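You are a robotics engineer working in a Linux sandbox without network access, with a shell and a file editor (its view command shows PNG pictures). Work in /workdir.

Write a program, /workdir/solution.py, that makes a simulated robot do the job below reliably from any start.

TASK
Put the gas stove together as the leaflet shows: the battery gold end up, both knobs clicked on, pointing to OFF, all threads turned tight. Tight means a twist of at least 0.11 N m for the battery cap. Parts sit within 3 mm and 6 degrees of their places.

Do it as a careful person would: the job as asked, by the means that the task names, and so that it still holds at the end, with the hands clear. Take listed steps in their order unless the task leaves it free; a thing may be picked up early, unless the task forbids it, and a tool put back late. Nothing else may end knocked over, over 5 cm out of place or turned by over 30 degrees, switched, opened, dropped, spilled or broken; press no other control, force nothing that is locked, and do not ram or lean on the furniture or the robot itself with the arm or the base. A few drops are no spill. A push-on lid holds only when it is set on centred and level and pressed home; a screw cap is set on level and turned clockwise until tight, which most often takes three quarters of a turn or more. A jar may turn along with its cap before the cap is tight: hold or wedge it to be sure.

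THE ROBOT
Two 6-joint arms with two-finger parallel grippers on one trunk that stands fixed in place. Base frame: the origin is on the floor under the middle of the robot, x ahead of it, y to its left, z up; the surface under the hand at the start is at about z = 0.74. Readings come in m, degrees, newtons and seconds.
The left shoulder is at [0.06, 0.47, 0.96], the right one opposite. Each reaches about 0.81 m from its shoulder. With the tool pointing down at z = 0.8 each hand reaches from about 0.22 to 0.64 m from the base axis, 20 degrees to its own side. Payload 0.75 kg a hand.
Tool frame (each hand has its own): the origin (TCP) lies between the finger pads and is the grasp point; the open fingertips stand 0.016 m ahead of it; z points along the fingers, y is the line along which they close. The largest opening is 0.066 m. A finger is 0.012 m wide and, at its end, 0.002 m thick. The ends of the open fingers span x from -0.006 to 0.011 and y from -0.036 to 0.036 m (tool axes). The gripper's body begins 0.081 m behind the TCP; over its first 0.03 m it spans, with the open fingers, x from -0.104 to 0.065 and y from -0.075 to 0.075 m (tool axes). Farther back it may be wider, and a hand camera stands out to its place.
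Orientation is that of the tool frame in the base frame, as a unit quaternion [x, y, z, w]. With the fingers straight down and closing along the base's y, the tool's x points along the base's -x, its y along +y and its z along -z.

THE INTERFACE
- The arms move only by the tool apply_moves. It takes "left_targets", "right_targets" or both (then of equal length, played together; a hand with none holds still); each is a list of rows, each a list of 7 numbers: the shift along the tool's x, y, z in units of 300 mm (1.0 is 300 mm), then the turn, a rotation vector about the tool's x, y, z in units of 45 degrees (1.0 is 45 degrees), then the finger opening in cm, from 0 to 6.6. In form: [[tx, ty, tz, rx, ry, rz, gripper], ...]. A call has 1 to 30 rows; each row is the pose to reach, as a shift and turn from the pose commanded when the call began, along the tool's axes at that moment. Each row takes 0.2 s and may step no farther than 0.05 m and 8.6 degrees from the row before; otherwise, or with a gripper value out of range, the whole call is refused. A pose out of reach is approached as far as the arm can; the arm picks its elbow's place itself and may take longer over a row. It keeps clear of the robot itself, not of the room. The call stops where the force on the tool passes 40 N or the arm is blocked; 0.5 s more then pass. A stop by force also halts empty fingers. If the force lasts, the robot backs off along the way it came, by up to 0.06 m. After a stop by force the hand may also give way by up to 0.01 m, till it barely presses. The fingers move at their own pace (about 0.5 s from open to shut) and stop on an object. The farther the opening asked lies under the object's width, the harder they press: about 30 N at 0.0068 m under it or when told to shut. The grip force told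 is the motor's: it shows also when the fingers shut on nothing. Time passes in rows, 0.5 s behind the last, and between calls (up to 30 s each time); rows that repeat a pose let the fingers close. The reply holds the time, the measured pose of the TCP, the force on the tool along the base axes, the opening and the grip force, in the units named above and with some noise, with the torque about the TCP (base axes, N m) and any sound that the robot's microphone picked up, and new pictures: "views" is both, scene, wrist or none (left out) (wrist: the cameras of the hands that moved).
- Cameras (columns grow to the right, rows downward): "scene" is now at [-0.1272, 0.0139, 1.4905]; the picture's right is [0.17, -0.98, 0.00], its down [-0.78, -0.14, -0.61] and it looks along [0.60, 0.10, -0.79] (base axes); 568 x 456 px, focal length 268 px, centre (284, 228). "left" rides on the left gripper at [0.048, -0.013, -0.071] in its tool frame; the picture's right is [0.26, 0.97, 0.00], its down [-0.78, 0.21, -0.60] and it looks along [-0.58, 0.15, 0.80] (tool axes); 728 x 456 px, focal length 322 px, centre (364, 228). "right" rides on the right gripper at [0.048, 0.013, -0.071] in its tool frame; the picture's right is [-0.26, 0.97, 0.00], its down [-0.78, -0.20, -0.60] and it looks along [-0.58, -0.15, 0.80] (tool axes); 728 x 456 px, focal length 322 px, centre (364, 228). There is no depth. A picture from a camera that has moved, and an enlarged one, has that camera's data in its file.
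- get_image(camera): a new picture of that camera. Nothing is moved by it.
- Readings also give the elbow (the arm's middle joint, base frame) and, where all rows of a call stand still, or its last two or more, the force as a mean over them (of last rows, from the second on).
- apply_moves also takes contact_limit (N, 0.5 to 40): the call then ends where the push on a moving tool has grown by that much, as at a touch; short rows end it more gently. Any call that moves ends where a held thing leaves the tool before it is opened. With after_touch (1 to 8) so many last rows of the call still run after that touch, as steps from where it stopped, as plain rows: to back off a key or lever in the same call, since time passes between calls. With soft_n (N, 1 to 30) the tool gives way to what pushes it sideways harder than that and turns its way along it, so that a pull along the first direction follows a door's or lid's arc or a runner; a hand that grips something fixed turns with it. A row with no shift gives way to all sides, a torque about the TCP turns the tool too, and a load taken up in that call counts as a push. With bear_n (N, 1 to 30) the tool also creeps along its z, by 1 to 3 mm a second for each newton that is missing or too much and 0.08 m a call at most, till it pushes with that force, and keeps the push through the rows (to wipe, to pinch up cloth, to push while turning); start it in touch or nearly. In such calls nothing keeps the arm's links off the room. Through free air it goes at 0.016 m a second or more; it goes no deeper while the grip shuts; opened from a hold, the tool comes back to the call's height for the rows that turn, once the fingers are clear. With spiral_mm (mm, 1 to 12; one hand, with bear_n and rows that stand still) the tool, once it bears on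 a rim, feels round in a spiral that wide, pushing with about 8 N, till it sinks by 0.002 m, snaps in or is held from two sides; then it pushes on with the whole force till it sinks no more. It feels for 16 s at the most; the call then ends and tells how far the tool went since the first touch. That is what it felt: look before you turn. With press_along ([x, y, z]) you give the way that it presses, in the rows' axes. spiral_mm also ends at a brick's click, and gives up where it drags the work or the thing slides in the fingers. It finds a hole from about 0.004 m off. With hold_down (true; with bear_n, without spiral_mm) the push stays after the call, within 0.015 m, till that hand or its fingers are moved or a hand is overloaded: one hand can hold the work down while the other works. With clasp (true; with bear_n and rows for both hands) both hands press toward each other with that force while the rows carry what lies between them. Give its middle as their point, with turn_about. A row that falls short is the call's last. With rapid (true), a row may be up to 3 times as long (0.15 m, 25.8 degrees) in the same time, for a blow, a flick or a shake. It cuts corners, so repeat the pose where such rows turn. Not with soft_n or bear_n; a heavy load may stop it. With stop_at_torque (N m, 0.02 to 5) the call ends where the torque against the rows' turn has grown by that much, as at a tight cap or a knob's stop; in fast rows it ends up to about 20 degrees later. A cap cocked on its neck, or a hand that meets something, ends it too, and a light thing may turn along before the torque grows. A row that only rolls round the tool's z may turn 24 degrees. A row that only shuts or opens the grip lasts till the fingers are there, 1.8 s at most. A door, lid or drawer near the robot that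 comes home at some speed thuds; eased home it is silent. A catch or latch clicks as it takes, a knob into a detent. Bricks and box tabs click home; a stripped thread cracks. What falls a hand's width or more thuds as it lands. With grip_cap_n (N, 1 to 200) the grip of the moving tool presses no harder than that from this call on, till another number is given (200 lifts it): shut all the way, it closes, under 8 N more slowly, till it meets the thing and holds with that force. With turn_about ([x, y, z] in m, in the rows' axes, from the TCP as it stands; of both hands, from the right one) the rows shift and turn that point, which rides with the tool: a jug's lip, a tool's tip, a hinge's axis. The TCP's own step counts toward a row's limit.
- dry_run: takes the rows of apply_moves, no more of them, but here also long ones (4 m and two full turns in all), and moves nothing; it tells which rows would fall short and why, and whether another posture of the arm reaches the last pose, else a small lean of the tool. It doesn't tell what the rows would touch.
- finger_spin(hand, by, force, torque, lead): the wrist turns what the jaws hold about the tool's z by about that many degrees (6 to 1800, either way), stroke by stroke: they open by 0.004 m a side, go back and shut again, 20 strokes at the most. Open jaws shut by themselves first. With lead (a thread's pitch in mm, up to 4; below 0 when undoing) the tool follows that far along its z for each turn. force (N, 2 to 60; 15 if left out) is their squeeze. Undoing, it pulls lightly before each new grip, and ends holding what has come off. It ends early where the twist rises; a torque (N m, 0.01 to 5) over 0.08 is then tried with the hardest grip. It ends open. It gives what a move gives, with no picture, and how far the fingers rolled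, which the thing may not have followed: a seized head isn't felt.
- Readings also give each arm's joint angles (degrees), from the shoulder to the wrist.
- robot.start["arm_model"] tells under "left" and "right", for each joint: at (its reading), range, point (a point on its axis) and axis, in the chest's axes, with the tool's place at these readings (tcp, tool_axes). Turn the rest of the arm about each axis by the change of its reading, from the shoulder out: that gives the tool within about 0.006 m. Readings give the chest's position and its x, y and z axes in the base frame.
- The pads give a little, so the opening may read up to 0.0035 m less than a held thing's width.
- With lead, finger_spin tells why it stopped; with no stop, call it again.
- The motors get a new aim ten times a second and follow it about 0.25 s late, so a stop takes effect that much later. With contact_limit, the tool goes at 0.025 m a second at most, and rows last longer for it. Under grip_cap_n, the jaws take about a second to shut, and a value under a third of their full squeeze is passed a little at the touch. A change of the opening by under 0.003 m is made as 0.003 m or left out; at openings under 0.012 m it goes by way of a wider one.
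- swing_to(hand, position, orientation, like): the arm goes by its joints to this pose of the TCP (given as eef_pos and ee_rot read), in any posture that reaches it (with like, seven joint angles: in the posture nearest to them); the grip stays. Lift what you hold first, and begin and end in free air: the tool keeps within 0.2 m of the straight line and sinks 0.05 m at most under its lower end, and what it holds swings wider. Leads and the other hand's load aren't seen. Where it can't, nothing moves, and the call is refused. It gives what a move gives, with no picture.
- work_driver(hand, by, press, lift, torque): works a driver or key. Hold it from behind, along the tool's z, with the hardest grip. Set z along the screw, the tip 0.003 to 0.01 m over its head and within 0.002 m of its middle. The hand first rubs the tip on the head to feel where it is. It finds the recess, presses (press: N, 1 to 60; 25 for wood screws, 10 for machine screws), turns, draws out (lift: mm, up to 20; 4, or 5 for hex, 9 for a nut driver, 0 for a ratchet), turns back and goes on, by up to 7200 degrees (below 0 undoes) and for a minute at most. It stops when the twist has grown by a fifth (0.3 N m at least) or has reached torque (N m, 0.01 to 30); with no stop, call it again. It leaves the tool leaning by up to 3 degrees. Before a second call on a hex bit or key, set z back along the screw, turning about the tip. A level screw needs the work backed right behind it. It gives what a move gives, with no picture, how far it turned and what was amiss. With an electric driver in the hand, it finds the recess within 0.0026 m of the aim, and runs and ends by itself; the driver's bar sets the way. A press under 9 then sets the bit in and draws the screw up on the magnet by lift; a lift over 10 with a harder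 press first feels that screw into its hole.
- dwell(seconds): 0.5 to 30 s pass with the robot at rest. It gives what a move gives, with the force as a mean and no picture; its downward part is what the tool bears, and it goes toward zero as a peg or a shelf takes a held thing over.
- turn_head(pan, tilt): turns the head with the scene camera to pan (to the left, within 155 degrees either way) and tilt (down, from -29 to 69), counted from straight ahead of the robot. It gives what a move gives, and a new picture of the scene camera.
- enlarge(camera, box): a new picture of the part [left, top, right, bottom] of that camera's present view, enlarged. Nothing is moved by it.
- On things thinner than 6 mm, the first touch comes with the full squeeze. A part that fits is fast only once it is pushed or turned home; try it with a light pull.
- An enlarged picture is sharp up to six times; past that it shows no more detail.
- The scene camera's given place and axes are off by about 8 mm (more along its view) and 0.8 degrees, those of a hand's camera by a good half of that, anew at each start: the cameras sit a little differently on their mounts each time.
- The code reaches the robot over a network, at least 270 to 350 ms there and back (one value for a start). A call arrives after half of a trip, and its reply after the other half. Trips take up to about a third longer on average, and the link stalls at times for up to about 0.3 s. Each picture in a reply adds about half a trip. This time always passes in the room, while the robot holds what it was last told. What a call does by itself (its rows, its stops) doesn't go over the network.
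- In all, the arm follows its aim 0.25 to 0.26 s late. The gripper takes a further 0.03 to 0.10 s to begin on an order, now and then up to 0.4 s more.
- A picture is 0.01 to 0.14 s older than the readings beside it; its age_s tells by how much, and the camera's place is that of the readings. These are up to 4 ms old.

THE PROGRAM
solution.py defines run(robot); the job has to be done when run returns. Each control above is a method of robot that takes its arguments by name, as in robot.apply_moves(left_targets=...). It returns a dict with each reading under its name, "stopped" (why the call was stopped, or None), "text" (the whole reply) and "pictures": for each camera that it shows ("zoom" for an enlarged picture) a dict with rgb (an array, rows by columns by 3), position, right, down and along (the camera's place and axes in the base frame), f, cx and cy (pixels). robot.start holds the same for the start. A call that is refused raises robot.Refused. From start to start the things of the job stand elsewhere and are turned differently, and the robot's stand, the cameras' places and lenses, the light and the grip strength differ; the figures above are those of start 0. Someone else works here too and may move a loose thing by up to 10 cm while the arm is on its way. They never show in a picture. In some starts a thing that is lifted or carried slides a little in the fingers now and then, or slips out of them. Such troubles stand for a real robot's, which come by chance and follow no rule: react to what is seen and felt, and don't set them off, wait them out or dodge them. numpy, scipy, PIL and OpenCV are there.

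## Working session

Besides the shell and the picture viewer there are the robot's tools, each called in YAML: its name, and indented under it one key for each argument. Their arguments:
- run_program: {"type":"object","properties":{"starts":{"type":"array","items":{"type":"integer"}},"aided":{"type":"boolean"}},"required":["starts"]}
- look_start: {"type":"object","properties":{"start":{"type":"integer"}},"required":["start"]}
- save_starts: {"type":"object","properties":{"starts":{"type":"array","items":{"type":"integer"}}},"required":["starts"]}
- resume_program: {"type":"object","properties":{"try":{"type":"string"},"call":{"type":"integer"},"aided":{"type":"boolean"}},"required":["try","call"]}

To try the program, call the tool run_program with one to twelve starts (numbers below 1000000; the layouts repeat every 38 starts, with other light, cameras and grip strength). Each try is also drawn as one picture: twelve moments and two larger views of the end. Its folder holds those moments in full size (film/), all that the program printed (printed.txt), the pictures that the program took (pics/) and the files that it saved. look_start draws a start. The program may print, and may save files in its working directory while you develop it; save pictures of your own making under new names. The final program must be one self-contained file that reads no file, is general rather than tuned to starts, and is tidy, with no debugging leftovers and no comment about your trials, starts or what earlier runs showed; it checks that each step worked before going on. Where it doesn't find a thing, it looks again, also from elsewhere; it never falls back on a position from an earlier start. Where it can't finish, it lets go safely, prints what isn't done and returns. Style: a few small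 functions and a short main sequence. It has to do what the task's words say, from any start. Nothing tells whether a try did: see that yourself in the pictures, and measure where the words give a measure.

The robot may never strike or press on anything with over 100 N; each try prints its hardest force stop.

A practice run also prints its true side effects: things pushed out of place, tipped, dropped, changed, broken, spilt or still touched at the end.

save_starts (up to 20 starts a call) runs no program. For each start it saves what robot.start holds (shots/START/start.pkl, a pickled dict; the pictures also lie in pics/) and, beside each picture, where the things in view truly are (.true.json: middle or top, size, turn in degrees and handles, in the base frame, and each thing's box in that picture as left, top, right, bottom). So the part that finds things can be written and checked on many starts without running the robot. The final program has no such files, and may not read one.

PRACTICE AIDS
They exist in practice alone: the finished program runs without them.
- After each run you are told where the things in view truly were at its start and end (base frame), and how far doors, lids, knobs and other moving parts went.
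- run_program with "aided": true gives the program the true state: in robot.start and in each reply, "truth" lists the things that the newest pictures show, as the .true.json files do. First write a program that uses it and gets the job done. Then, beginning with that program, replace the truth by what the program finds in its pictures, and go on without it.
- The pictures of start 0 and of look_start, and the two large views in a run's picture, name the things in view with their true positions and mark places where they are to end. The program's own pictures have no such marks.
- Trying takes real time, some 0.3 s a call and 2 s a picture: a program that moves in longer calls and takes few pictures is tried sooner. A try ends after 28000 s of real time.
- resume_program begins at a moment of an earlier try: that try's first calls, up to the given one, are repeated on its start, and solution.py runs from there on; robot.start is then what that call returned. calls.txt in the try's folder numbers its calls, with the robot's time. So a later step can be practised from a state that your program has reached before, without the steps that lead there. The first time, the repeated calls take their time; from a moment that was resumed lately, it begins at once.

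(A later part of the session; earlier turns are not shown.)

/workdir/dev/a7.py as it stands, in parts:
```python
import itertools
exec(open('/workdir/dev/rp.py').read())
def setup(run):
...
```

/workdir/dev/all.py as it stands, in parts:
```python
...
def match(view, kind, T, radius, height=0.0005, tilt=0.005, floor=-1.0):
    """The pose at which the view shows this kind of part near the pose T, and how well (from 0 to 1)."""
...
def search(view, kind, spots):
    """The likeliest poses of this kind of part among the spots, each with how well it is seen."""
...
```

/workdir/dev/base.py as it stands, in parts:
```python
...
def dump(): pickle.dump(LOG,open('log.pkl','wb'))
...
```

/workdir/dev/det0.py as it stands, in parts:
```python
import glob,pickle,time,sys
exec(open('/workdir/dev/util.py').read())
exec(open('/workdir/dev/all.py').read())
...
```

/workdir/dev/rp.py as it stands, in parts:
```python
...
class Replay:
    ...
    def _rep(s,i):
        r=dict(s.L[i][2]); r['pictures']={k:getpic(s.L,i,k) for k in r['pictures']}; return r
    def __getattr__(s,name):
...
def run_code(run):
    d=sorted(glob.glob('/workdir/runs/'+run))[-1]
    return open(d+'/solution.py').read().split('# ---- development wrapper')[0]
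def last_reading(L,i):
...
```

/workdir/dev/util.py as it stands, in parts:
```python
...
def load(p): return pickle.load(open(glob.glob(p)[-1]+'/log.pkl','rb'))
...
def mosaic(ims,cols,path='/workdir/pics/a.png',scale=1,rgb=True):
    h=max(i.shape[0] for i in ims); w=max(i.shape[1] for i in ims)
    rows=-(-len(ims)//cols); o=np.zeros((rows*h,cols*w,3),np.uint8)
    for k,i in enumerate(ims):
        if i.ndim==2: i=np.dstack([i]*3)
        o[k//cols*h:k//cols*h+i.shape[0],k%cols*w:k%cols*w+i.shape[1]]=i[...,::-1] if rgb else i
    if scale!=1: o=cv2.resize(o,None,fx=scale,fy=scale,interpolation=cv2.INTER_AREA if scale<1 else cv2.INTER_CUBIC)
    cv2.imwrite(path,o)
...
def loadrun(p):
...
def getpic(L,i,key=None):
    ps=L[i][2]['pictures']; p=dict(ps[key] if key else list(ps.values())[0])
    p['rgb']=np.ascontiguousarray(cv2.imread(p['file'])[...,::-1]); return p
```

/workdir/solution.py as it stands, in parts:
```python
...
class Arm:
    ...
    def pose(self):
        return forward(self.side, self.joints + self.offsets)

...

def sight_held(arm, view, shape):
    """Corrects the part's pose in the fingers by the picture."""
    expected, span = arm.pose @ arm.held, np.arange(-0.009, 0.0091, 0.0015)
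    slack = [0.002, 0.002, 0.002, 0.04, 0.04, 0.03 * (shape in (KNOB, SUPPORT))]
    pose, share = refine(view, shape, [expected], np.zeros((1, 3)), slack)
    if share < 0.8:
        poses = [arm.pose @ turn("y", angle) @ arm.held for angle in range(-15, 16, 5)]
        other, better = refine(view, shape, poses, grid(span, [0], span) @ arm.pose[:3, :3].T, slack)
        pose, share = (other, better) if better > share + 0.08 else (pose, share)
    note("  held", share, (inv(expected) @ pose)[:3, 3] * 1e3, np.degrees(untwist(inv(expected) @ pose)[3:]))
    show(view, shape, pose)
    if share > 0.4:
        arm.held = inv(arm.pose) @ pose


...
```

run_program:
  starts: [77,78,82,84]
  aided: true

```text
start 77: the program ran to its end; ended at 2174 s after 1190 calls; force stops 0; side effects: none; picture: runs/011_start77/film.png
truly, at the start (base frame, m): drip ring middle [0.478, -0.318, 0.748], turned 98.0 degrees; large burner base middle [0.298, -0.345, 0.752], turned -126.0 degrees; large flame ring middle [0.423, -0.455, 0.749], turned 156.0 degrees; large burner cap middle [0.295, -0.165, 0.748], turned 110.0 degrees; pan support middle [0.745, -0.413, 0.772], turned -146.0 degrees; drip ring middle [0.554, 0.446, 0.748], turned -72.0 degrees; small burner base middle [0.344, 0.351, 0.752], turned -130.0 degrees; small flame ring middle [0.335, 0.527, 0.749], turned 179.0 degrees; small burner cap middle [0.433, 0.443, 0.748], turned -172.0 degrees; pan support middle [0.74, 0.43, 0.772], turned 2.0 degrees; igniter battery middle [0.305, 0.154, 0.765], turned 167.0 degrees; stove knob middle [0.319, 0.035, 0.754], turned 15.0 degrees; stove knob middle [0.419, 0.345, 0.754], turned -6.0 degrees; battery cap middle [0.277, -0.049, 0.752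], turned -37.0 degrees; gas stove middle [0.515, 0.039, 0.785], turned -90.0 degrees
truly, at the end (base frame, m): drip ring middle [0.539, -0.085, 0.818], turned 148.0 degrees; large burner base middle [0.54, 0.185, 0.826], turned -103.0 degrees; large flame ring middle [0.54, 0.184, 0.84], turned -96.0 degrees; large burner cap middle [0.541, 0.184, 0.85], turned 133.0 degrees; pan support middle [0.539, -0.087, 0.835], turned -90.0 degrees; drip ring middle [0.54, 0.184, 0.818], turned -127.0 degrees; small burner base middle [0.54, -0.084, 0.826], turned 145.0 degrees; small flame ring middle [0.539, -0.083, 0.84], turned 112.0 degrees; small burner cap middle [0.539, -0.084, 0.85], turned -155.0 degrees; pan support middle [0.54, 0.184, 0.835], turned 0.0 degrees; stove knob middle [0.415, -0.011, 0.824], turned -89.0 degrees; stove knob middle [0.415, 0.111, 0.824], turned -90.0 degrees; battery cap middle [0.585, 0.05, 0.822], turned 21.0 degrees
drip ring: it does not sit right
drip ring: it does not sit right
drip ring: it does not sit right
small base: it does not sit right
large burner cap: the fingers did not close on it
large burner cap: it does not sit right
large burner cap: it is nowhere to be seen
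large burner cap: it is nowhere to be seen
large burner cap: it is nowhere to be seen
large burner cap: it is nowhere to be seen
large burner cap: it is nowhere to be seen
not done: large burner cap
small burner cap: it does not sit right
small burner cap: it is nowhere to be seen
small burner cap: it is nowhere to be seen
small burner cap: it is nowhere to be seen
small burner cap: it is nowhere to be seen
small burner cap: it is nowhere to be seen
small burner cap: it is nowhere to be seen
not done: small burner cap
pan support: it does not sit right
pan support: it does not sit right
pan support: it is no longer as it was seen
knob: it does not sit right

start 78: the program ran to its end; ended at 1717 s after 917 calls; force stops 0; side effects: none; picture: runs/011_start78/film.png
truly, at the start (base frame, m): drip ring middle [0.549, -0.447, 0.748], turned -60.0 degrees; large burner base middle [0.334, -0.37, 0.752], turned 178.0 degrees; large flame ring middle [0.315, -0.496, 0.749], turned 128.0 degrees; large burner cap middle [0.306, -0.262, 0.748], turned -156.0 degrees; pan support middle [0.771, -0.415, 0.772], turned 165.0 degrees; drip ring middle [0.449, 0.315, 0.748], turned 170.0 degrees; small burner base middle [0.267, 0.427, 0.752], turned 121.0 degrees; small flame ring middle [0.382, 0.449, 0.749], turned 96.0 degrees; small burner cap middle [0.591, 0.281, 0.748], turned 132.0 degrees; pan support middle [0.651, 0.428, 0.772], turned -87.0 degrees; igniter battery middle [0.303, 0.072, 0.765], turned 53.0 degrees; stove knob middle [0.294, -0.057, 0.754], turned 144.0 degrees; stove knob middle [0.308, 0.017, 0.754], turned -103.0 degrees; battery cap middle [0.336, -0.159, 0.752], turned -140.0 degrees; gas stove middle [0.515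, -0.061, 0.785], turned -90.0 degrees
truly, at the end (base frame, m): drip ring middle [0.539, -0.185, 0.818], turned 2.0 degrees; large burner base middle [0.539, 0.084, 0.826], turned -94.0 degrees; large flame ring middle [0.539, 0.084, 0.84], turned -117.0 degrees; large burner cap middle [0.539, 0.083, 0.85], turned -42.0 degrees; pan support middle [0.539, -0.184, 0.835], turned -179.0 degrees; drip ring middle [0.541, 0.084, 0.818], turned -173.0 degrees; small burner base middle [0.54, -0.184, 0.826], turned -6.0 degrees; small flame ring middle [0.54, -0.183, 0.84], turned 42.0 degrees; small burner cap middle [0.54, -0.183, 0.85], turned 61.0 degrees; pan support middle [0.541, 0.083, 0.835], turned -90.0 degrees; stove knob middle [0.415, -0.111, 0.824], turned -91.0 degrees; stove knob middle [0.415, 0.011, 0.824], turned -89.0 degrees; battery cap middle [0.585, -0.05, 0.822], turned -104.0 degrees
large base: it does not sit right
large burner cap: it does not sit right
large burner cap: it is nowhere to be seen
large burner cap: it is nowhere to be seen
large burner cap: it is nowhere to be seen
large burner cap: it is nowhere to be seen
large burner cap: it is nowhere to be seen
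large burner cap: it is nowhere to be seen
not done: large burner cap
pan support: it does not sit right
pan support: it is no longer as it was seen
pan support: it is no longer as it was seen
pan support: it does not sit right
knob: it does not sit right

start 82: the program ran to its end; ended at 3214 s after 1769 calls; force stops 8, the hardest at 40 N; side effects: none; picture: runs/011_start82/film.png
truly, at the start (base frame, m): drip ring middle [0.485, -0.479, 0.748], turned -79.0 degrees; large burner base middle [0.375, -0.332, 0.752], turned 83.0 degrees; large flame ring middle [0.341, -0.51, 0.749], turned 176.0 degrees; large burner cap middle [0.468, -0.314, 0.748], turned 96.0 degrees; pan support middle [0.723, -0.428, 0.772], turned 4.0 degrees; drip ring middle [0.46, 0.479, 0.748], turned 1.0 degrees; small burner base middle [0.593, 0.31, 0.752], turned -10.0 degrees; small flame ring middle [0.602, 0.502, 0.749], turned 160.0 degrees; small burner cap middle [0.396, 0.344, 0.748], turned 179.0 degrees; pan support middle [0.771, 0.444, 0.772], turned -81.0 degrees; igniter battery middle [0.389, 0.154, 0.765], turned -57.0 degrees; stove knob middle [0.371, 0.01, 0.754], turned 176.0 degrees; stove knob middle [0.325, -0.083, 0.754], turned 159.0 degrees; battery cap middle [0.378, -0.217, 0.752], turned 94.0 degrees; gas stove middle [0.565, -0.011, 0.785], turned -90.0 degrees
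truly, at the end (base frame, m): drip ring middle [0.59, -0.136, 0.818], turned -13.0 degrees; large burner base middle [0.59, 0.133, 0.826], turned -177.0 degrees; large flame ring middle [0.589, 0.134, 0.84], turned 175.0 degrees; large burner cap middle [0.59, 0.134, 0.85], turned 95.0 degrees; pan support middle [0.592, -0.135, 0.835], turned 90.0 degrees; drip ring middle [0.59, 0.133, 0.818], turned -73.0 degrees; small burner base middle [0.591, -0.137, 0.826], turned -25.0 degrees; small flame ring middle [0.59, -0.138, 0.84], turned 92.0 degrees; small burner cap middle [0.59, -0.138, 0.85], turned 135.0 degrees; pan support middle [0.591, 0.133, 0.835], turned -90.0 degrees; stove knob middle [0.466, 0.06, 0.826], turned -90.0 degrees; stove knob middle [0.466, -0.063, 0.824], turned -90.0 degrees; battery cap middle [0.636, -0.002, 0.822], turned 105.0 degrees
battery: it does not sit right
battery: it is nowhere to be seen
battery: it is nowhere to be seen
battery: it is nowhere to be seen
battery: it is nowhere to be seen
battery: it is nowhere to be seen
battery: it is nowhere to be seen
not done: battery
battery cap: it does not sit right
battery cap: stopped in row 4 (right hand): the force on the tool passed its limit at 40 N (the readings are from after the stop); the commanded pose is now the measured one
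battery cap: stopped in row 3 (right hand): the force on the tool passed its limit at 40 N (the readings are from after the stop); the commanded pose is now the measured one
battery cap: stopped in row 3 (right hand): the force on the tool passed its limit at 40 N (the readings are from after the stop); the commanded pose is now the measured one
battery cap: stopped in row 4 (right hand): the force on the tool passed its limit at 40 N (the readings are from after the stop); the commanded pose is now the measured one
battery cap: stopped in row 4 (right hand): the force on the tool passed its limit at 40 N (the readings are from after the stop); the commanded pose is now the measured one
battery cap: stopped in row 6 (right hand): the force on the tool passed its limit at 40 N (the readings are from after the stop); the commanded pose is now the measured one
not done: battery cap
drip ring: it does not sit right
large flame ring: it does not sit right
large burner cap: it does not sit right
large burner cap: it is nowhere to be seen
large burner cap: it is nowhere to be seen
large burner cap: it is nowhere to be seen
large burner cap: it is nowhere to be seen
large burner cap: it is nowhere to be seen
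not done: large burner cap
small burner cap: it does not sit right
small burner cap: it is nowhere to be seen
small burner cap: it is nowhere to be seen
small burner cap: it is nowhere to be seen
small burner cap: it is nowhere to be seen
small burner cap: it is nowhere to be seen
not done: small burner cap
knob: it does not sit right
knob: it does not sit right
knob: it does not sit right
knob: it does not sit right
knob: it does not sit right
knob: it does not sit right
knob: it does not sit right
not done: knob
knob: it does not go in
knob: it does not go in

start 84: the program ran to its end; ended at 26 s after 19 calls; force stops 0; side effects: none; picture: runs/011_start84/film.png
truly, at the start (base frame, m): drip ring middle [0.372, -0.476, 0.748], turned -104.0 degrees; large burner base middle [0.27, -0.177, 0.752], turned -103.0 degrees; large flame ring middle [0.305, -0.314, 0.749], turned 173.0 degrees; large burner cap middle [0.267, -0.064, 0.748], turned 91.0 degrees; pan support middle [0.668, -0.391, 0.772], turned -5.0 degrees; drip ring middle [0.495, 0.504, 0.748], turned 155.0 degrees; small burner base middle [0.374, 0.358, 0.752], turned 19.0 degrees; small flame ring middle [0.264, 0.454, 0.749], turned 172.0 degrees; small burner cap middle [0.246, 0.113, 0.748], turned -141.0 degrees; pan support middle [0.765, 0.39, 0.772], turned -131.0 degrees; igniter battery middle [0.258, 0.178, 0.765], turned -94.0 degrees; stove knob middle [0.218, 0.023, 0.754], turned -95.0 degrees; stove knob middle [0.286, 0.034, 0.754], turned 84.0 degrees; battery cap middle [0.497, -0.34, 0.752], turned -151.0 degrees; gas stove middle [0.465, 0.039, 0.785], turned -90.0 degrees
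truly, at the end (base frame, m): drip ring middle [0.372, -0.476, 0.748], turned -104.0 degrees; large burner base middle [0.27, -0.177, 0.752], turned -103.0 degrees; large flame ring middle [0.305, -0.314, 0.749], turned 173.0 degrees; large burner cap middle [0.267, -0.064, 0.748], turned 91.0 degrees; pan support middle [0.668, -0.391, 0.772], turned -5.0 degrees; drip ring middle [0.495, 0.504, 0.748], turned 155.0 degrees; small burner base middle [0.374, 0.358, 0.752], turned 19.0 degrees; small flame ring middle [0.264, 0.454, 0.749], turned 172.0 degrees; small burner cap middle [0.246, 0.113, 0.748], turned -141.0 degrees; pan support middle [0.765, 0.39, 0.772], turned -131.0 degrees; igniter battery middle [0.258, 0.178, 0.765], turned -94.0 degrees; stove knob middle [0.218, 0.023, 0.754], turned -95.0 degrees; stove knob middle [0.286, 0.034, 0.754], turned 84.0 degrees; battery cap middle [0.497, -0.34, 0.752], turned -151.0 degrees; gas stove middle [0.465, 0.039, 0.785], turned -90.0 degrees
Traceback (most recent call last):
  File "solution.py", line 1171, in run
    try: _run(_Rec(robot))
         ~~~~^^^^^^^^^^^^^
  File "solution.py", line 1143, in run
    bench = Bench(robot)
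  File "solution.py", line 737, in __init__
    self.survey(arm, carry(self.stove, (*burner, 0)))
    ~~~~~~~~~~~^^^^^^^^^^^^^^^^^^^^^^^^^^^^^^^^^^^^^^
  File "solution.py", line 745, in survey
    arm.move(tool(burner + carry(turn("z", azimuth), (-back, 0, up)), azimuth, tilt), rest=1)
    ~~~~~~~~^^^^^^^^^^^^^^^^^^^^^^^^^^^^^^^^^^^^^^^^^^^^^^^^^^^^^^^^^^^^^^^^^^^^^^^^^^^^^^^^^
  File "solution.py", line 624, in move
    self.send(aims[1:] + aims[-1:] * rest, **options)
    ~~~~~~~~~^^^^^^^^^^^^^^^^^^^^^^^^^^^^^^^^^^^^^^^^
  File "solution.py", line 614, in send
    raise Trouble("a pose was out of reach")
<run_path>.Trouble: a pose was out of reach
```

```bash
cd /workdir; for d in runs/011*; do echo $d; tail -1 $d/calls.txt | cut -c1-80; grep -E "TRUE|sits|TROUBLE|found" $d/notes.txt | wc -l; done
```

```text
runs/011_start77
1190 2174.1 s enlarge
99
runs/011_start78
917 1716.8 s enlarge
81
runs/011_start82
1769 3213.9 s enlarge
117
runs/011_start84
19 25.6 s swing_to
0
```

```bash
cd /workdir && cat > dev/sits.py <<'EOF'
import sys,re,glob
for d in sorted(glob.glob('/workdir/runs/'+sys.argv[1])):
    print(d[-8:]); o=''
    for l in open(d+'/notes.txt'):
        l=re.sub(r'\s+',' ',l.strip()); l=re.sub(r'(\.\d)\d+(?=[ \]])',lambda m:m.group(1),l) if 0 else l
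        m=re.match(r'\[(\d+)\] sits (.*?) (\d\.\d+|0|1) \[(.*?)\] lean (\S+) turn (\S+)',l)
        if m:
            v=[float(x) for x in m.group(4).split()]
            o+=('%s %s'%(m.group(1),''.join(w[0] for w in m.group(2).split())) if not o else '')+' | %d %.1f %.1f %.1f'%(100*float(m.group(3)),*v)+(' l%.0f t%.0f'%(float(m.group(5)),float(m.group(6))) if m.group(2) in('knob','pan support') else '')
            if o.count('|')==2: print(o,end=''); o=''; print()
        elif 'TRUE' in l: 
            v=[float(x) for x in re.search(r'\[([^\]]*)\] \S+ \S+$',l).group(1).split()]
            if max(map(abs,v))>1.7: print('      ^TRUE',*['%.0f'%x for x in v],l.split()[-2])
EOF
python dev/sits.py '011_start7*'; python dev/sits.py '011_start82' | awk '!/bc /||NR<6' | head -30
```

```text
_start77
65 b | 96 -0.1 0.8 -0.1 | 96 -0.1 -0.4 -0.0
232 bc | 96 0.2 -0.0 -0.3 | 100 0.2 -0.2 -0.0
252 dr | 98 0.2 -0.9 -0.3 | 91 -0.3 -1.1 -0.1
273 dr | 39 4.7 0.5 -0.5 | 92 1.2 0.1 -0.0
309 dr | 56 2.4 2.2 -0.2 | 89 -0.1 0.2 -0.0
343 dr | 46 1.1 3.8 -0.4 | 92 0.9 -0.0 -0.1
378 dr | 91 -1.3 0.1 -0.3 | 91 -1.3 0.3 -0.0
422 lb | 93 0.2 0.3 -0.1 | 88 0.2 -0.1 0.1
447 sb | 60 3.2 -3.2 0.7 | 81 -0.5 -0.1 0.0
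482 sb | 94 0.6 -0.8 0.1 | 82 0.8 -0.2 0.1
522 lfr | 86 0.9 -0.8 -0.6 | 78 0.7 -1.2 -0.1
562 sfr | 87 0.6 1.4 -0.5 | 95 0.4 1.9 -0.1
      ^TRUE 0 2 -0 0
605 lbc | 0 0.8 -0.8 -0.5 | 0 1.0 -1.4 -0.1
777 sbc | 35 -0.9 1.1 -0.4 | 86 -0.8 1.3 -0.0
969 ps | 56 2.2 -1.4 -1.0 l0 t-0 | 73 -0.9 -1.9 2.2 l0 t0
1002 ps | 80 0.5 -1.3 -0.5 l0 t-0 | 75 -2.0 -1.8 2.0 l0 t-0
1027 ps | 56 2.3 1.6 -0.3 l0 t0 | 76 0.3 1.6 1.5 l0 t-0
1074 ps | 90 -0.1 -1.7 -0.4 l0 t-0 | 77 -2.0 -1.4 1.5 l0 t-0
      ^TRUE -1 -2 0 0
1109 k | 79 0.7 0.2 -0.1 l0 t-3 | 68 1.1 -0.3 0.0 l0 t-3
1149 k | 88 0.2 -0.2 0.1 l0 t1 | 85 1.1 0.5 0.1 l0 t1
1188 k | 84 0.5 0.0 0.1 l0 t1 | 82 1.1 0.6 0.0 l0 t0
_start78
63 b | 100 -0.7 -0.2 -0.1 | 94 -1.0 -0.3 0.0
213 bc | 94 0.3 0.2 -0.2 | 100 0.1 -0.1 -0.0
246 dr | 49 -1.1 1.8 -0.5 | 88 0.4 -1.2 -0.1
267 dr | 86 -1.0 -0.0 -0.3 | 94 -1.5 -0.3 -0.1
288 lb | 85 3.4 2.0 1.7 | 87 -0.3 -0.0 0.1
326 lb | 95 -0.5 -0.2 0.3 | 87 -0.3 0.1 0.1
371 sb | 96 0.4 0.0 0.1 | 82 0.4 0.3 0.1
397 lfr | 95 2.0 -0.1 0.6 | 93 -1.2 -0.0 -0.1
439 sfr | 94 -0.9 -0.7 -0.6 | 92 -1.2 -0.9 -0.1
462 lbc | 0 -0.9 -2.3 -0.4 | 0 -1.6 -1.9 -0.1
      ^TRUE -1 -2 -1 0
678 sbc | 75 -0.9 -1.3 -0.1 | 0 -1.4 -0.9 -0.0
701 ps | 77 2.5 -1.6 -1.5 l0 t0 | 77 0.1 -1.6 1.4 l0 t-0
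      ^TRUE 1 -2 0 0
758 ps | 75 1.4 -1.4 -0.7 l0 t-0 | 78 -0.4 -1.4 1.4 l0 t-0
      ^TRUE 1 -2 0 0
781 ps | 33 0.9 0.3 0.4 l0 t0 | 76 -0.7 0.5 1.6 l0 t0
813 ps | 80 0.5 0.5 -0.1 l0 t0 | 75 -1.6 1.2 1.9 l0 t0
846 k | 65 0.7 -0.1 0.2 l0 t-6 | 70 1.8 0.2 0.0 l0 t-7
      ^TRUE 0 0 2 0
886 k | 59 0.8 -0.3 -0.2 l0 t-2 | 84 1.0 -0.1 0.0 l0 t-2
914 k | 89 1.2 1.1 -0.2 l0 t0 | 71 1.1 0.4 -0.0 l0 t2
_start82
66 b | 83 1.4 2.5 0.1 | 97 -0.5 -0.4 -0.0
412 bc | 35 7.3 1.4 0.1 | 100 0.2 -0.6 0.0
602 dr | 57 -3.2 2.0 0.1 | 85 -0.5 0.1 -0.1
      ^TRUE -0 -2 -0 0
635 dr | 75 -0.1 -0.6 -0.4 | 85 -0.2 -0.1 -0.2
      ^TRUE -0 -2 -0 0
664 dr | 88 -0.3 -0.1 -0.5 | 87 -0.4 0.4 -0.1
707 lb | 87 0.0 -2.0 0.3 | 85 -0.0 0.4 0.1
755 sb | 78 0.0 -0.8 0.3 | 80 0.1 -0.3 0.1
      ^TRUE -0 -2 -0 0
801 lfr | 80 0.5 -3.0 -0.6 | 87 0.3 -0.3 -0.1
      ^TRUE 1 -2 -0 0
834 lfr | 76 -0.9 0.3 -0.7 | 92 -0.9 1.1 -0.1
880 sfr | 92 -0.2 -1.2 -0.6 | 92 -0.4 -1.0 -0.1
      ^TRUE -0 -3 -0 0
      ^TRUE -0 -3 -1 0
1261 ps | 62 1.2 -2.0 -0.3 l1 t-1 | 79 -1.1 0.8 1.6 l0 t-0
      ^TRUE 1 -2 0 0
1289 ps | 67 2.0 1.0 0.5 l0 t-0 | 80 0.7 1.4 1.4 l0 t0
      ^TRUE 2 0 0 0
1323 k | 61 0.6 -1.8 0.1 l0 t-5 | 71 1.3 -1.0 -0.0 l0 t3
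      ^TRUE 1 -3 0 0
1361 k | 85 1.3 -0.9 0.1 l0 t-2 | 67 2.4 -0.2 0.1 l0 t-2
      ^TRUE 1 -2 2 0
1400 k | 69 3.4 -2.2 0.3 l0 t-1 | 61 2.5 -0.5 0.0 l0 t-7
      ^TRUE 1 -2 2 0
1438 k | 68 4.0 -2.5 0.1 l0 t-5 | 65 2.2 -0.9 -0.0 l0 t-6
      ^TRUE 1 -3 2 0
1478 k | 53 2.6 -2.6 0.2 l0 t-3 | 81 1.3 -0.8 -0.0 l0 t-2
```

```bash
cd /workdir && grep -E "^\[[0-9]+\] (left|right|fingers)" runs/011_start82/notes.txt | cut -c1-150;  awk -F'[][]' '$2>=1290 && $2<=1401' runs/011_start82/notes.txt | grep -v settle | cut -c1-130 | sed 's/  */ /g'; for s in 77 78 82; do echo; grep stroke runs/011_start$s/notes.txt | sed 's/  */ /g; s/\[[^]]*\] \[[^]]*\]//' | awk '$3>600 {printf "%s/%s:%s%s ", $3,$4,$6,($8=="[]"?"":$0)}' | cut -c1-900; done
```

```text
[9] fingers left 0.95 [-1.09  1.52  2.25]
[23] left 6 [-0.01  0.11 -0.03  2.24 -2.59  1.3 ] [-1.34  0.56 -2.49] [-0.01  0.15  0.13] [578.41   6.43 810.  ]
[25] fingers right 0.98 [-1.23  0.66 -3.79]
[39] right 6 [-0.16  0.48 -0.64 -1.83  1.78 -0.34] [-1.41 -2.    2.84] [0.32 0.32 0.2 ] [567.1   -7.03 810.  ]
[1291] sits pan support 0.8 [0.69 1.38 1.36] lean 0.14 turn 0.004 [ 0.1 -1.59 0.3 ]
[1291] TRUE [2. 0. 0.15] 0 90.0
[1291] plan knob left direct 0.7 (0, 0, 0) 20 [373.74 5.57 739.94] -91 [467.71 55.96 810. ] -1
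[1293] inspect knob 0.83 [-1.4 -2.21 1.34] turn -3.59
[1300] gripped 0.0107 [ 1.44 -0.27 -0.29]
[1303] held 0.98 [ 0.48 -0.08 0.03] [-0.4 -0.57 1. ]
[1303] seat [-0.01 -0.01 -0.03]
[1309] down [ 0.99 -2.3 -0.46] [ 1.9 -1.7 2.5]
[1310] down [ 0.97 -2.62 1.14] [ 0.7 -1.3 4.8]
[1311] press [ 1.61 -2.89 0.69] [ 2.2 -3.4 8.7] []
[1312] press [ 1.79 -3.12 0.7 ] [ 0.8 -0.9 10.5] []
[1313] press [ 1.85 -3.34 0.63] [-1.5 0. 13.6] []
[1314] press [ 1.85 -3.44 0.63] [-4. 1.3 16.1] []
[1315] press [ 1.78 -3.41 0.49] [-3.7 2.8 18.9] []
[1316] press [ 1.75 -3.53 0.41] [-5.4 3.7 21.2] []
[1317] press [ 1.85 -3.63 0.41] [-8.1 7.3 23. ] []
[1318] press [ 1.82 -3.76 0.02] [-9.4 7.7 24.2] ['heard: snap']
[1323] sits knob 0.61 [ 0.6 -1.78 0.14] lean 0.028 turn -4.61 [ 0.81 -0.97 0.15]
[1325] sits knob 0.71 [ 1.26 -0.96 -0.04] lean 0.0507 turn 2.79 [ 0.21 -1.45 -0. ]
[1325] TRUE [ 1.2 -2.7 0.35] 0 -91.0
[1325] TROUBLE knob it does not sit right
[1332] plan knob left direct 1.3 (0, 0, 0) 10 [469.04 53.81 810.08] -1 [467.71 55.96 810. ] -1
[1334] inspect knob 0.74 [-0.7 -0.46 0.47] turn -4.54
[1339] gripped 0.0113 [ 0.82 -0.52 0.12]
[1341] held 0.81 [ 0.83 -0.43 0.52] [-0.75 -1.54 -0.13]
[1341] seat [0.02 0.01 0.01]
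[1347] down [ 0.44 -2.14 0.91] [ 1.6 -2.5 3.5]
[1348] down [ 0.32 -2.17 1.33] [ 2.3 -2.4 1.7]
[1349] press [ 0.7 -2.49 0.75] [-4.2 4. 6.8] []
[1350] press [ 1. -2.5 0.68] [ 3.5 -4. 11.1] []
[1351] press [ 1.17 -3.03 0.62] [ 2.8 -2.6 13.4] []
[1352] press [ 1.15 -3.25 0.65] [-3. 1.5 12.4] []
[1353] press [ 1.25 -3.45 0.65] [-3.3 2.1 15.3] []
[1354] press [ 1.23 -3.47 0.5 ] [-6. 5.2 17.6] []
[1355] press [ 1.23 -3.47 0.5 ] [-5.7 5.2 20.5] []
[1356] press [ 1.22 -3.57 0.4 ] [-5.4 5.1 21.9] []
[1361] sits knob 0.85 [ 1.3 -0.89 0.09] lean 0.0533 turn -1.74 [ 0.4 -0.74 -0.07]
[1363] sits knob 0.67 [ 2.43 -0.2 0.07] lean 0.0114 turn -2.5 [ 0.21 -1.45 -0. ]
[1363] TRUE [ 1.2 -1.7 2.35] 0 -90.0
[1363] TROUBLE knob it does not sit right
[1370] plan knob left direct 1.4 (0, 0, 0) 30 [470.38 54.11 810.02] 2 [467.71 55.96 810. ] -1
[1372] inspect knob 0.91 [-1.23 -0.86 2.42] turn -0.53
[1378] gripped 0.011 [-0.37 -1.08 -0.56]
[1380] held 0.88 [-0.06 -0.28 0.09] [-0.12 0.25 1.61]
[1380] seat [ 0.02 -0.09 -0.02]
[1386] down [ 0.64 -2.9 0.46] [ 1.2 -0.5 2.4]
[1387] down [ 0.79 -2.84 1.45] [ 2.6 -1.4 2.3]
[1388] press [ 0.95 -2.96 1.26] [-0.5 0.2 6.2] []
[1389] press [ 1.66 -3.64 1.19] [ 0.8 -0.7 11.1] []
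[1390] press [ 1.68 -3.9 1.11] [-0.9 0. 13.9] []
[1391] press [ 1.65 -4.02 1.01] [-2.3 3.1 16.4] []
[1392] press [ 1.73 -4.05 1.01] [-7.4 6. 16.7] []
[1393] press [ 1.7 -4.18 1.02] [-7.4 6.4 20.5] []
[1394] press [ 1.68 -4.3 0.91] [-7.7 7.9 21.8] []
[1395] press [ 1.75 -4.34 0.82] [-10.7 9.4 25. ] []
[1400] sits knob 0.69 [ 3.4 -2.23 0.28] lean 0.11 turn -1.31 [ 0.09 -0.51 -0.11]

616/10:0.05 644/10:0.09 672/10:0.09 700/10:0.17 728/10:0.26 756/10:0.26 784/10:0.19 812/10:0.21 840/10:0.23 868/10:0.29 896/15:0.34 924/15:0.33 952/20:0.32 980/20:0.38 1008/25:0.31 1036/25:0.44 1064/30:0.45 1092/30:0.17 1120/35:0.61 1148/35:0.12 

612/10:0.03 644/10:0.08 680/10:0.07 712/10:0.16 748/10:0.2 780/10:0.18 816/10:0.13 848/10:0.17 884/10:0.15 916/10:0.19 952/15:0.31 984/15:0.25 1020/20:0.24 1052/20:0.25 1088/25:0.28 1120/25:0.46 1156/30:0.42 1188/30:0.4 1224/35:0.42 1256/35:0.33 

624/10:0.03 648/10:0.09 672/10:0.05 696/10:0.04 720/10:0.05 744/10:0.09 768/10:0.09 792/10:0.16 816/10:0.15 840/10:0.27 864/10:0.23 888/10:0.26 912/15:0.43 936/15:0.32 960/20:0.43 984/20:0.56 1008/25:0.48 1032/25:0.43 1056/30:0.63 1080/30:0.77 1104/35:0.61 1128/35:0.75 
```

```bash
cd /workdir && cat > dev/see.py <<'EOF'
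import sys
exec(open('/workdir/dev/util.py').read())
ims=[]
for arg in sys.argv[1:]:
    if not arg.isdigit():
        d=sorted(glob.glob('/workdir/runs/'+arg))[-1]; L=loadrun(d); S=pickle.load(open(d+'/shown.pkl','rb')); continue
    i=int(arg)
    im=getpic(L,i)['rgb']; im=(255*(im/255.)**.7).astype(np.uint8); P=[p for k,p in S if k==i]
    if P and not os.environ.get('FULL'):
        p=np.vstack(P); c=(p.min(0)+p.max(0))/2; z=380/max(np.ptp(p,axis=0).max()*1.5,110); z=max(z,.7)
        im=cv2.warpAffine(im,np.array([[z,0,200-z*(c[0]-.5)],[0,z,200-z*(c[1]-.5)]]),(400,400),flags=cv2.INTER_CUBIC); P=[(p-c)*z+200.5]
    elif not os.environ.get('FULL'): im=cv2.resize(im,None,fx=400/im.shape[1],fy=400/im.shape[1],interpolation=cv2.INTER_AREA)
    for p in P:
        for u,v in p:
            if 0<=u<im.shape[1] and 0<=v<im.shape[0]: im[int(v),int(u)]=(0,255,0)
    cv2.putText(im,str(i),(5,20),0,.7,(255,255,0),2); ims.append(im)
mosaic(ims,min(len(ims),2 if os.environ.get('FULL') else 4))
EOF
python dev/see.py 011_start77 607 273 447 779 011_start82 1323 1363 1402 412
```

```text
(no output)
```

View /workdir/pics/a.png

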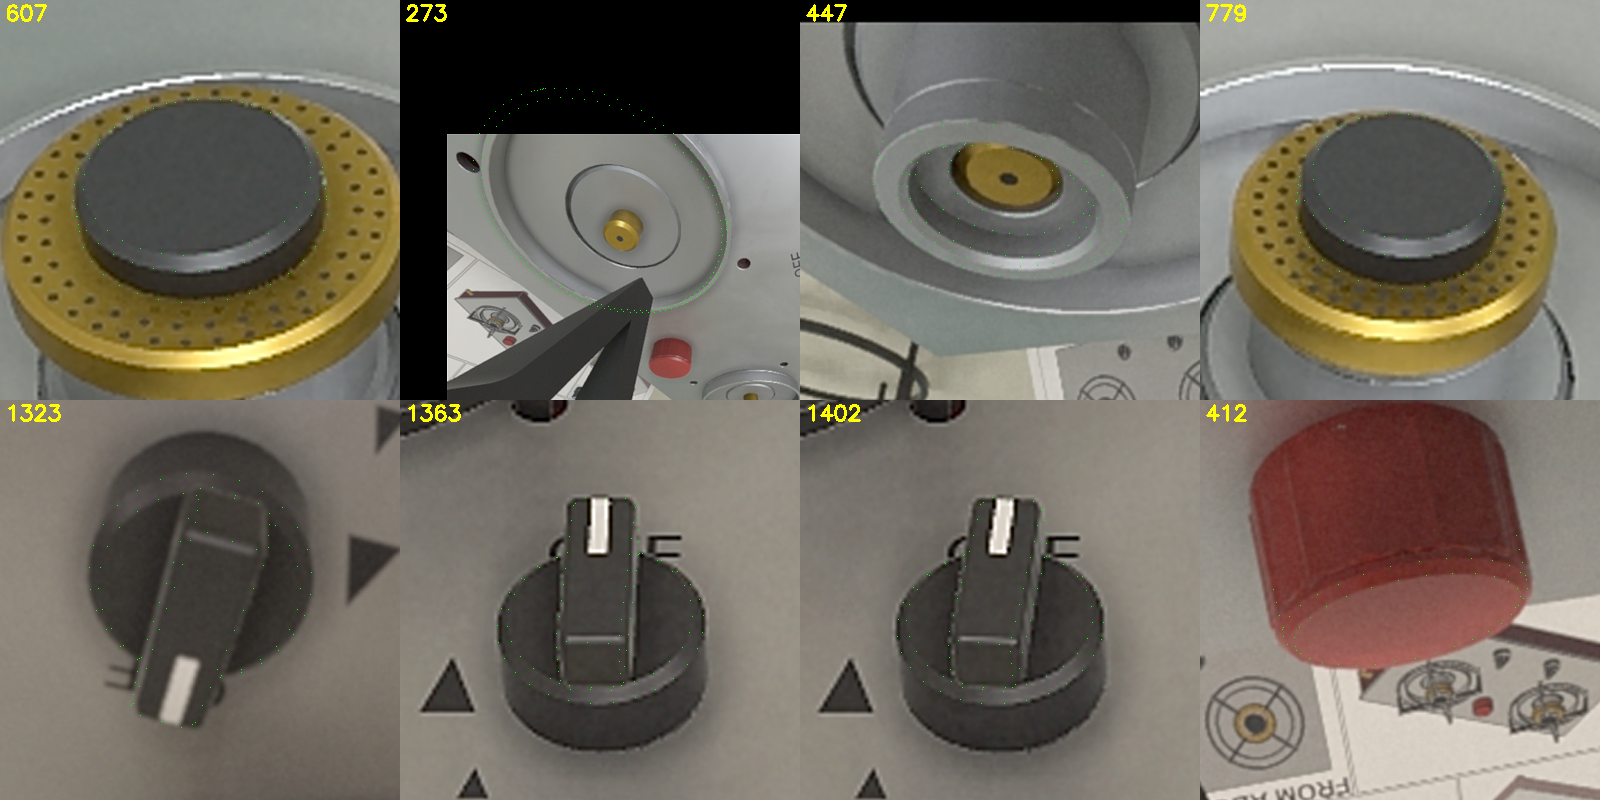

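```bash
cd /workdir && f(){ awk -F'[][]' -v a=$2 -v b=$3 '$2>=a && $2<=b' runs/011_start$1/notes.txt | grep -v settle | cut -c1-130 | sed 's/  */ /g'; }; f 77 564 596; n=$(grep "does not go in" runs/011_start82/notes.txt | head -1 | awk -F'[][]' '{print $2}'); f 82 $((n-75)) $((n-48)); f 82 $((n+1)) 1769 | grep -E "plan|held|gripp|TROU|heard|down"; echo; grep -h wiggle runs/011*/notes.txt | wc -l;  grep -h -E "inspect" runs/011*/notes.txt | sed 's/  */ /g' | awk '{for(i=3;i<8;i++) if($i ~ /^[01]\.[0-9]*$/){ if($i<0.66) print; break}}'; grep -h -E " held" runs/011*/notes.txt | sed 's/  */ /g' | awk '$3<0.65'
```

```text
[564] sits small flame ring 0.95 [ 0.4 1.86 -0.1 ] lean 0.13 turn -0.0 [0.11 0.17 0.04]
[564] TRUE [ 0. 2. -0.45] 0 113.0
[564] plan large burner cap left direct 1.8 (0, 0, 0) 30 [ 298.03 -166.14 740.04] -69 [545.1 181.94 842.7 ] -31
[566] inspect large burner cap 0.54 [-2.98 6.63 6.08] turn 0.0
[572] gripped 0.0351 [ 0.63 -1.34 0.98]
[572] TROUBLE large burner cap the fingers did not close on it
[583] plan large burner cap left direct 1.9 (0, 0, 0) 38 [ 298.68 -168.01 740.05] -84 [545.1 181.94 842.7 ] -61
[585] inspect large burner cap 0.81 [ 1.32 -1.64 -0.8 ] turn -0.0
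[592] gripped 0.0423 [ 0.58 0.67 -1.45]
[594] held 0.78 [0.53 0.4 0.91] [ 0.78 0.54 -0.03]
[594] seat [ 0.7 0.67 -0.15]
[1559] plan knob right direct 1.5 (180, 0, 0) -15 [327.15 -86.69 739.3 ] -112 [466.11 -67.42 810. ] -1
[1561] inspect knob 0.58 [-0.95 -0.24 5.93] turn -0.96
[1569] gripped 0.011 [-0.44 -0.06 2.26]
[1572] held 0.77 [-0.41 -0.16 -0.71] [0.35 2.27 0.09]
[1572] seat [-0.35 -0.64 -0.12]
[1578] down [ 1. 0.48 10.62] [-2.6 -1.1 9.4]
[1580] wiggle 0.002 [ 2.3 -0.22 10.15] [ 0.1 0.2 10. ]
[1582] wiggle 0.003 [ 2.09 -0.52 9.65] [ 0.9 0.3 10.4]
[1584] wiggle 0.0045 [ 3.99 -0.93 10.95] [-0.9 -1.9 8.9]
[1640] plan knob right direct 2.2 (180, 0, 0) 0 [331.17 -85.46 739.27] -115 [466.11 -67.42 810. ] -1
[1650] gripped 0.011 [-0.37 0.47 1.54]
[1653] held 0.9 [-0.22 -0.21 -0.44] [0.02 0.44 0.25]
[1659] down [ 1.19 -0.53 7.21] [1. 0.4 6.4]
[1669] held 0.93 [-0.2 -0.02 -0.18] [ 0.29 0.4 -1.21]
[1675] down [0.85 0.22 6.45] [3.1 2.4 9.1]
[1685] held 0.96 [-0.08 -0. 0.05] [-0.02 0.23 -0.43]
[1691] down [1.47 1.49 7.48] [2.3 1.9 8.1]
[1701] held 0.83 [0.08 0.24 0.5 ] [ 0.5 -0.14 -0.43]
[1708] TROUBLE knob it does not go in
[1717] plan knob right direct 3.0 (180, 0, 0) -15 [335.06 -84.03 739.26] -111 [466.11 -67.42 810. ] -1
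[1725] gripped 0.011 [0.27 0.24 1.96]
[1728] held 0.93 [ 0.01 -0.47 0.14] [-1.7 1.55 0.23]
[1734] down [0.36 0.96 8.4 ] [-1.4 -2. 8.7]
[1744] held 0.95 [-0.17 0.3 -0.41] [ 1.56 0.26 -0.32]
[1750] down [-0.07 0.55 6.77] [-1.5 -1.5 6.5]
[1755] down [-0. -0.58 1.81] [-1.9 -2.6 0.9]
[1761] press [ 1.31 -0.44 -1.51] [-6.9 -8.7 17.9] ['heard: snap']

61
[236] inspect drip ring 0.64 [ 0.54 4.87 -3.85] turn 0.0
[256] inspect drip ring 0.5 [ 3.42 0.22 -3.03] turn 0.0
[566] inspect large burner cap 0.54 [-2.98 6.63 6.08] turn 0.0
[1041] inspect pan support 0.31 [-0.54 0.37 -0.36] turn 0.056
[217] inspect drip ring 0.62 [ 1.59 1.4 -3.1 ] turn 0.0
[250] inspect drip ring 0.53 [ 2.34 -1.72 -3.1 ] turn -0.0
[715] inspect pan support 0.3 [-0.92 -0.13 1.08] turn -0.0894
[728] inspect pan support 0.49 [-0.05 0.31 0.91] turn -0.0345
[817] inspect knob 0.62 [ 0.72 0.04 -0.85] turn 8.74
[423] inspect battery cap 0.65 [ 0.65 0.2 -0.38] turn -0.0
[613] inspect drip ring 0.56 [ 1. -0.32 -2.1 ] turn -0.0
[687] inspect large base 0.62 [ 1.78 -1.26 2.1 ] turn 0.0
[1561] inspect knob 0.58 [-0.95 -0.24 5.93] turn -0.96
[243] held 0.6 [-2.09 0.59 2.07] [-0.13 -0.85 0. ]
[263] held 0.54 [-0.95 -0.13 1.47] [0.79 0.69 0. ]
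[298] held 0.54 [ 4.67 0.21 -0.49] [ 1.5 -5.57 0.08]
[334] held 0.61 [ 2.42 -1.14 2.59] [-1.09 0.79 0. ]
[367] held 0.42 [ 2.03 -0.6 -0.38] [ 0.52 -0.25 0. ]
[960] held 0.52 [-0.34 -0.33 0.54] [-0.54 -0.39 -0.67]
[993] held 0.63 [0.5 0.48 2.09] [ 0.18 -1.16 0.05]
[1017] held 0.58 [ 0.35 -0.44 1.02] [-0.25 -0.02 -0.38]
[1064] held 0.46 [ 0.07 -0.44 1.72] [-0.47 0.13 -0.23]
[227] held 0.5 [6.27 0.77 6.32] [ 0.5 4.22 -0.02]
[692] held 0.63 [-0.66 -0.6 0.67] [-0.48 -0.33 -0.23]
[770] held 0.6 [0.65 0.03 1.1 ] [ 0.01 -1.23 -0.16]
[804] held 0.6 [ 0.73 -0.28 0.6 ] [-0.05 -0.35 -0.5 ]
[624] held 0.51 [ 2.44 -0.09 1.67] [-1.16 0.75 -0. ]
[677] held 0.63 [ 0.83 -0.67 -0.27] [ 0.26 -0.53 -0. ]
[1087] held 0.62 [-0.14 -0.05 0.92] [-0.41 -0.34 -0. ]
[1250] held 0.63 [0.42 0.04 0.32] [-0.02 -0.46 0.31]
[1276] held 0.55 [ 0.57 -0.58 0.01] [ 1. -0.63 -1. ]
[1625] held 0.59 [-1.03 -0.07 0.81] [-1.29 1.83 0.22]
```

```bash
cd /workdir && sed -i 's/im\[int(v),int(u)\]=(0,255,0)/im[int(v-.5):int(v-.5)+2,int(u-.5):int(u-.5)+2]=(0,255,0)/; s/\*1.5,110); z=max(z,.7)/*1.15,110); z=max(z,.6)/' dev/see.py && python dev/see.py 011_start77 566 256 298 1041 011_start78 227 715 011_start82 1561 1625
```

```text
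(no output)
```

View /workdir/pics/a.png

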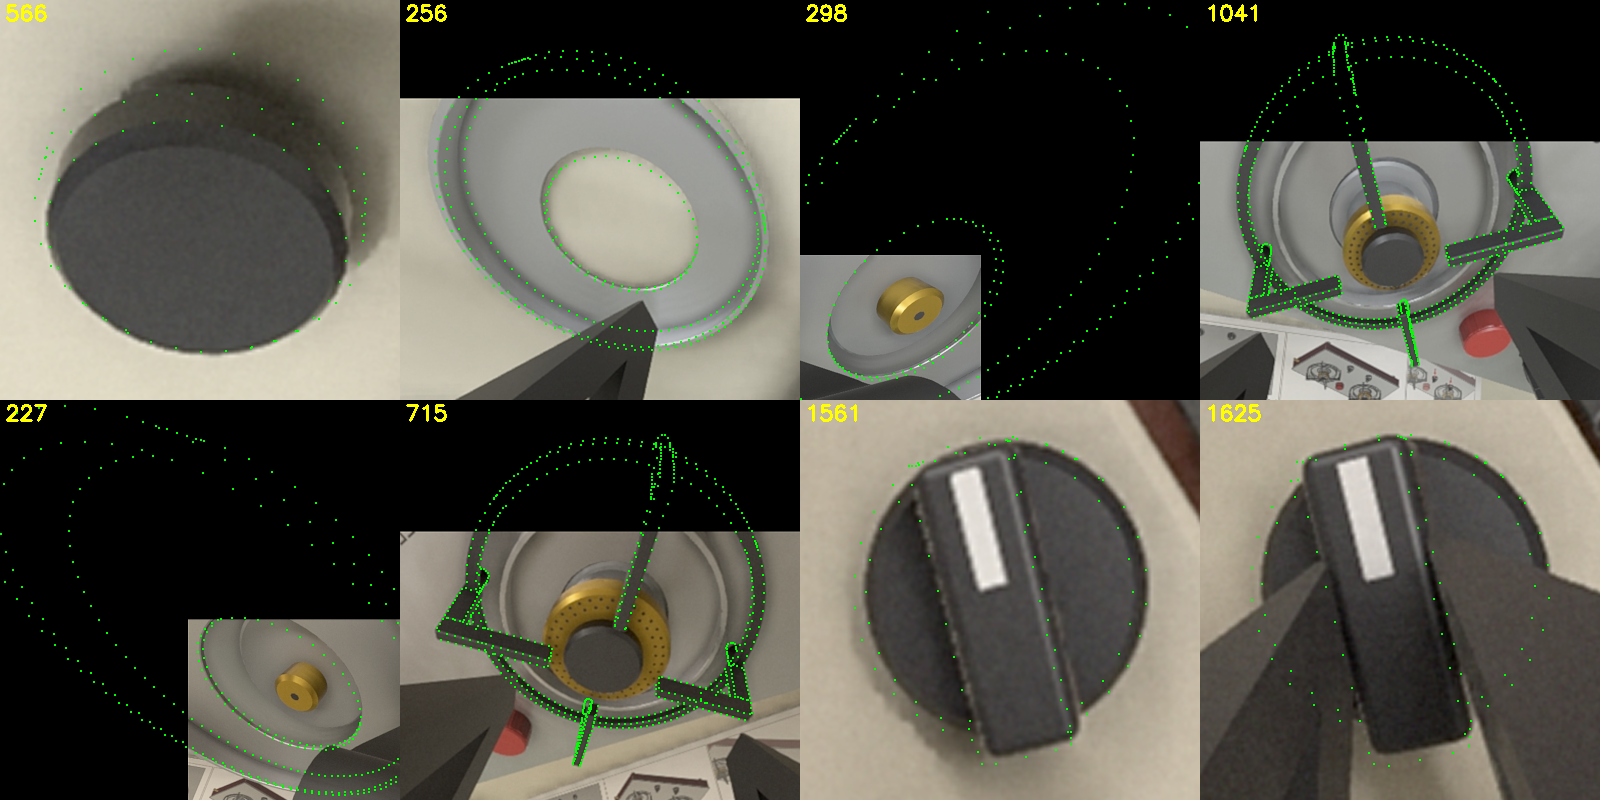

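```bash
cd /workdir && cat > dev/harvest.py <<'EOF'
# replays a run with its own code and stores the inputs of each close look
import sys
exec(open('/workdir/dev/rp.py').read())
d=sorted(glob.glob('/workdir/runs/'+sys.argv[1]))[-1]; L=loadrun(d)
G={}; src=open(d+'/solution.py').read(); os.chdir('/tmp'); exec(src,G)
R=Replay(L); cases=[]
G['note']=lambda *a:None; G['show']=lambda *a:None; G['_LOG'].append((0,0,{})); G['print']=lambda *a:None
def pack(kind,name,view,T,**kw):
    p=list(L[R.i][2]['pictures'].values())[0]
    cases.append(dict(kind=kind,name=name,run=d[-8:],call=R.i,file=p['file'],pose=view.pose.copy(),f=view.f,centre=view.centre,clear=cv2.imencode('.png',view.clear)[1],T=T.copy(),truth=L[R.i][2].get('truth'),**kw))
m0,h0,s0=G['match'],G['sight_held'],G['sits']
nm=lambda f:[n for n,k in G['KINDS'].items() if f(k)][0]
def match(view,kind,T,radius,*a,**k):
    if radius==.012: pack('inspect',nm(lambda x:x is kind),view,T)
    return m0(view,kind,T,radius,*a,**k)
def held(arm,view,shape):
    pack('held',nm(lambda x:x.shape is shape),view,arm.pose@arm.held,tool=arm.pose); return h0(arm,view,shape)
def sits(bench,view,part,seat):
    if view.f>1000: pack('sits',part.name,view,seat,stove=bench.stove)
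    return s0(bench,view,part,seat)
G.update(match=match,sight_held=held,sits=sits)
try: G['_run'](R)
except (Replay.End,AssertionError) as e: print('ended',R.i,len(L),repr(e))
pickle.dump(cases,open('/workdir/dev/cases_%s.pkl'%d.split('/')[-1],'wb')); print(len(cases))
EOF
export OMP_NUM_THREADS=1; (timeout 560 python dev/harvest.py 011_start82 &  (timeout 280 python dev/harvest.py 011_start77; timeout 280 python dev/harvest.py 011_start78); wait); python - <<'EOF'
import json
for t in json.load(open('/workdir/shots/0/pics/000_scene.true.json'))['things']: print(t['name'],t['size'],t['foot_top_z'],end='; ')
EOF
```

```text
71
100
62
drip ring [0.132, 0.132, 0.016] [0.74, 0.756]; large burner base [0.058, 0.055, 0.024] [0.74, 0.764]; large flame ring [0.072, 0.068, 0.018] [0.74, 0.757]; large burner cap [0.044, 0.044, 0.016] [0.74, 0.756]; pan support [0.169, 0.169, 0.064] [0.74, 0.804]; drip ring [0.132, 0.132, 0.016] [0.74, 0.756]; small burner base [0.047, 0.045, 0.024] [0.74, 0.764]; small flame ring [0.056, 0.053, 0.018] [0.74, 0.757]; small burner cap [0.035, 0.035, 0.016] [0.74, 0.756]; pan support [0.169, 0.169, 0.064] [0.74, 0.804]; igniter battery [0.026, 0.026, 0.05] [0.74, 0.79]; stove knob [0.036, 0.034, 0.028] [0.74, 0.768]; stove knob [0.036, 0.034, 0.028] [0.74, 0.768]; battery cap [0.041, 0.041, 0.024] [0.74, 0.764]; gas stove [0.522, 0.27, 0.09] [0.74, 0.83]; 
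```

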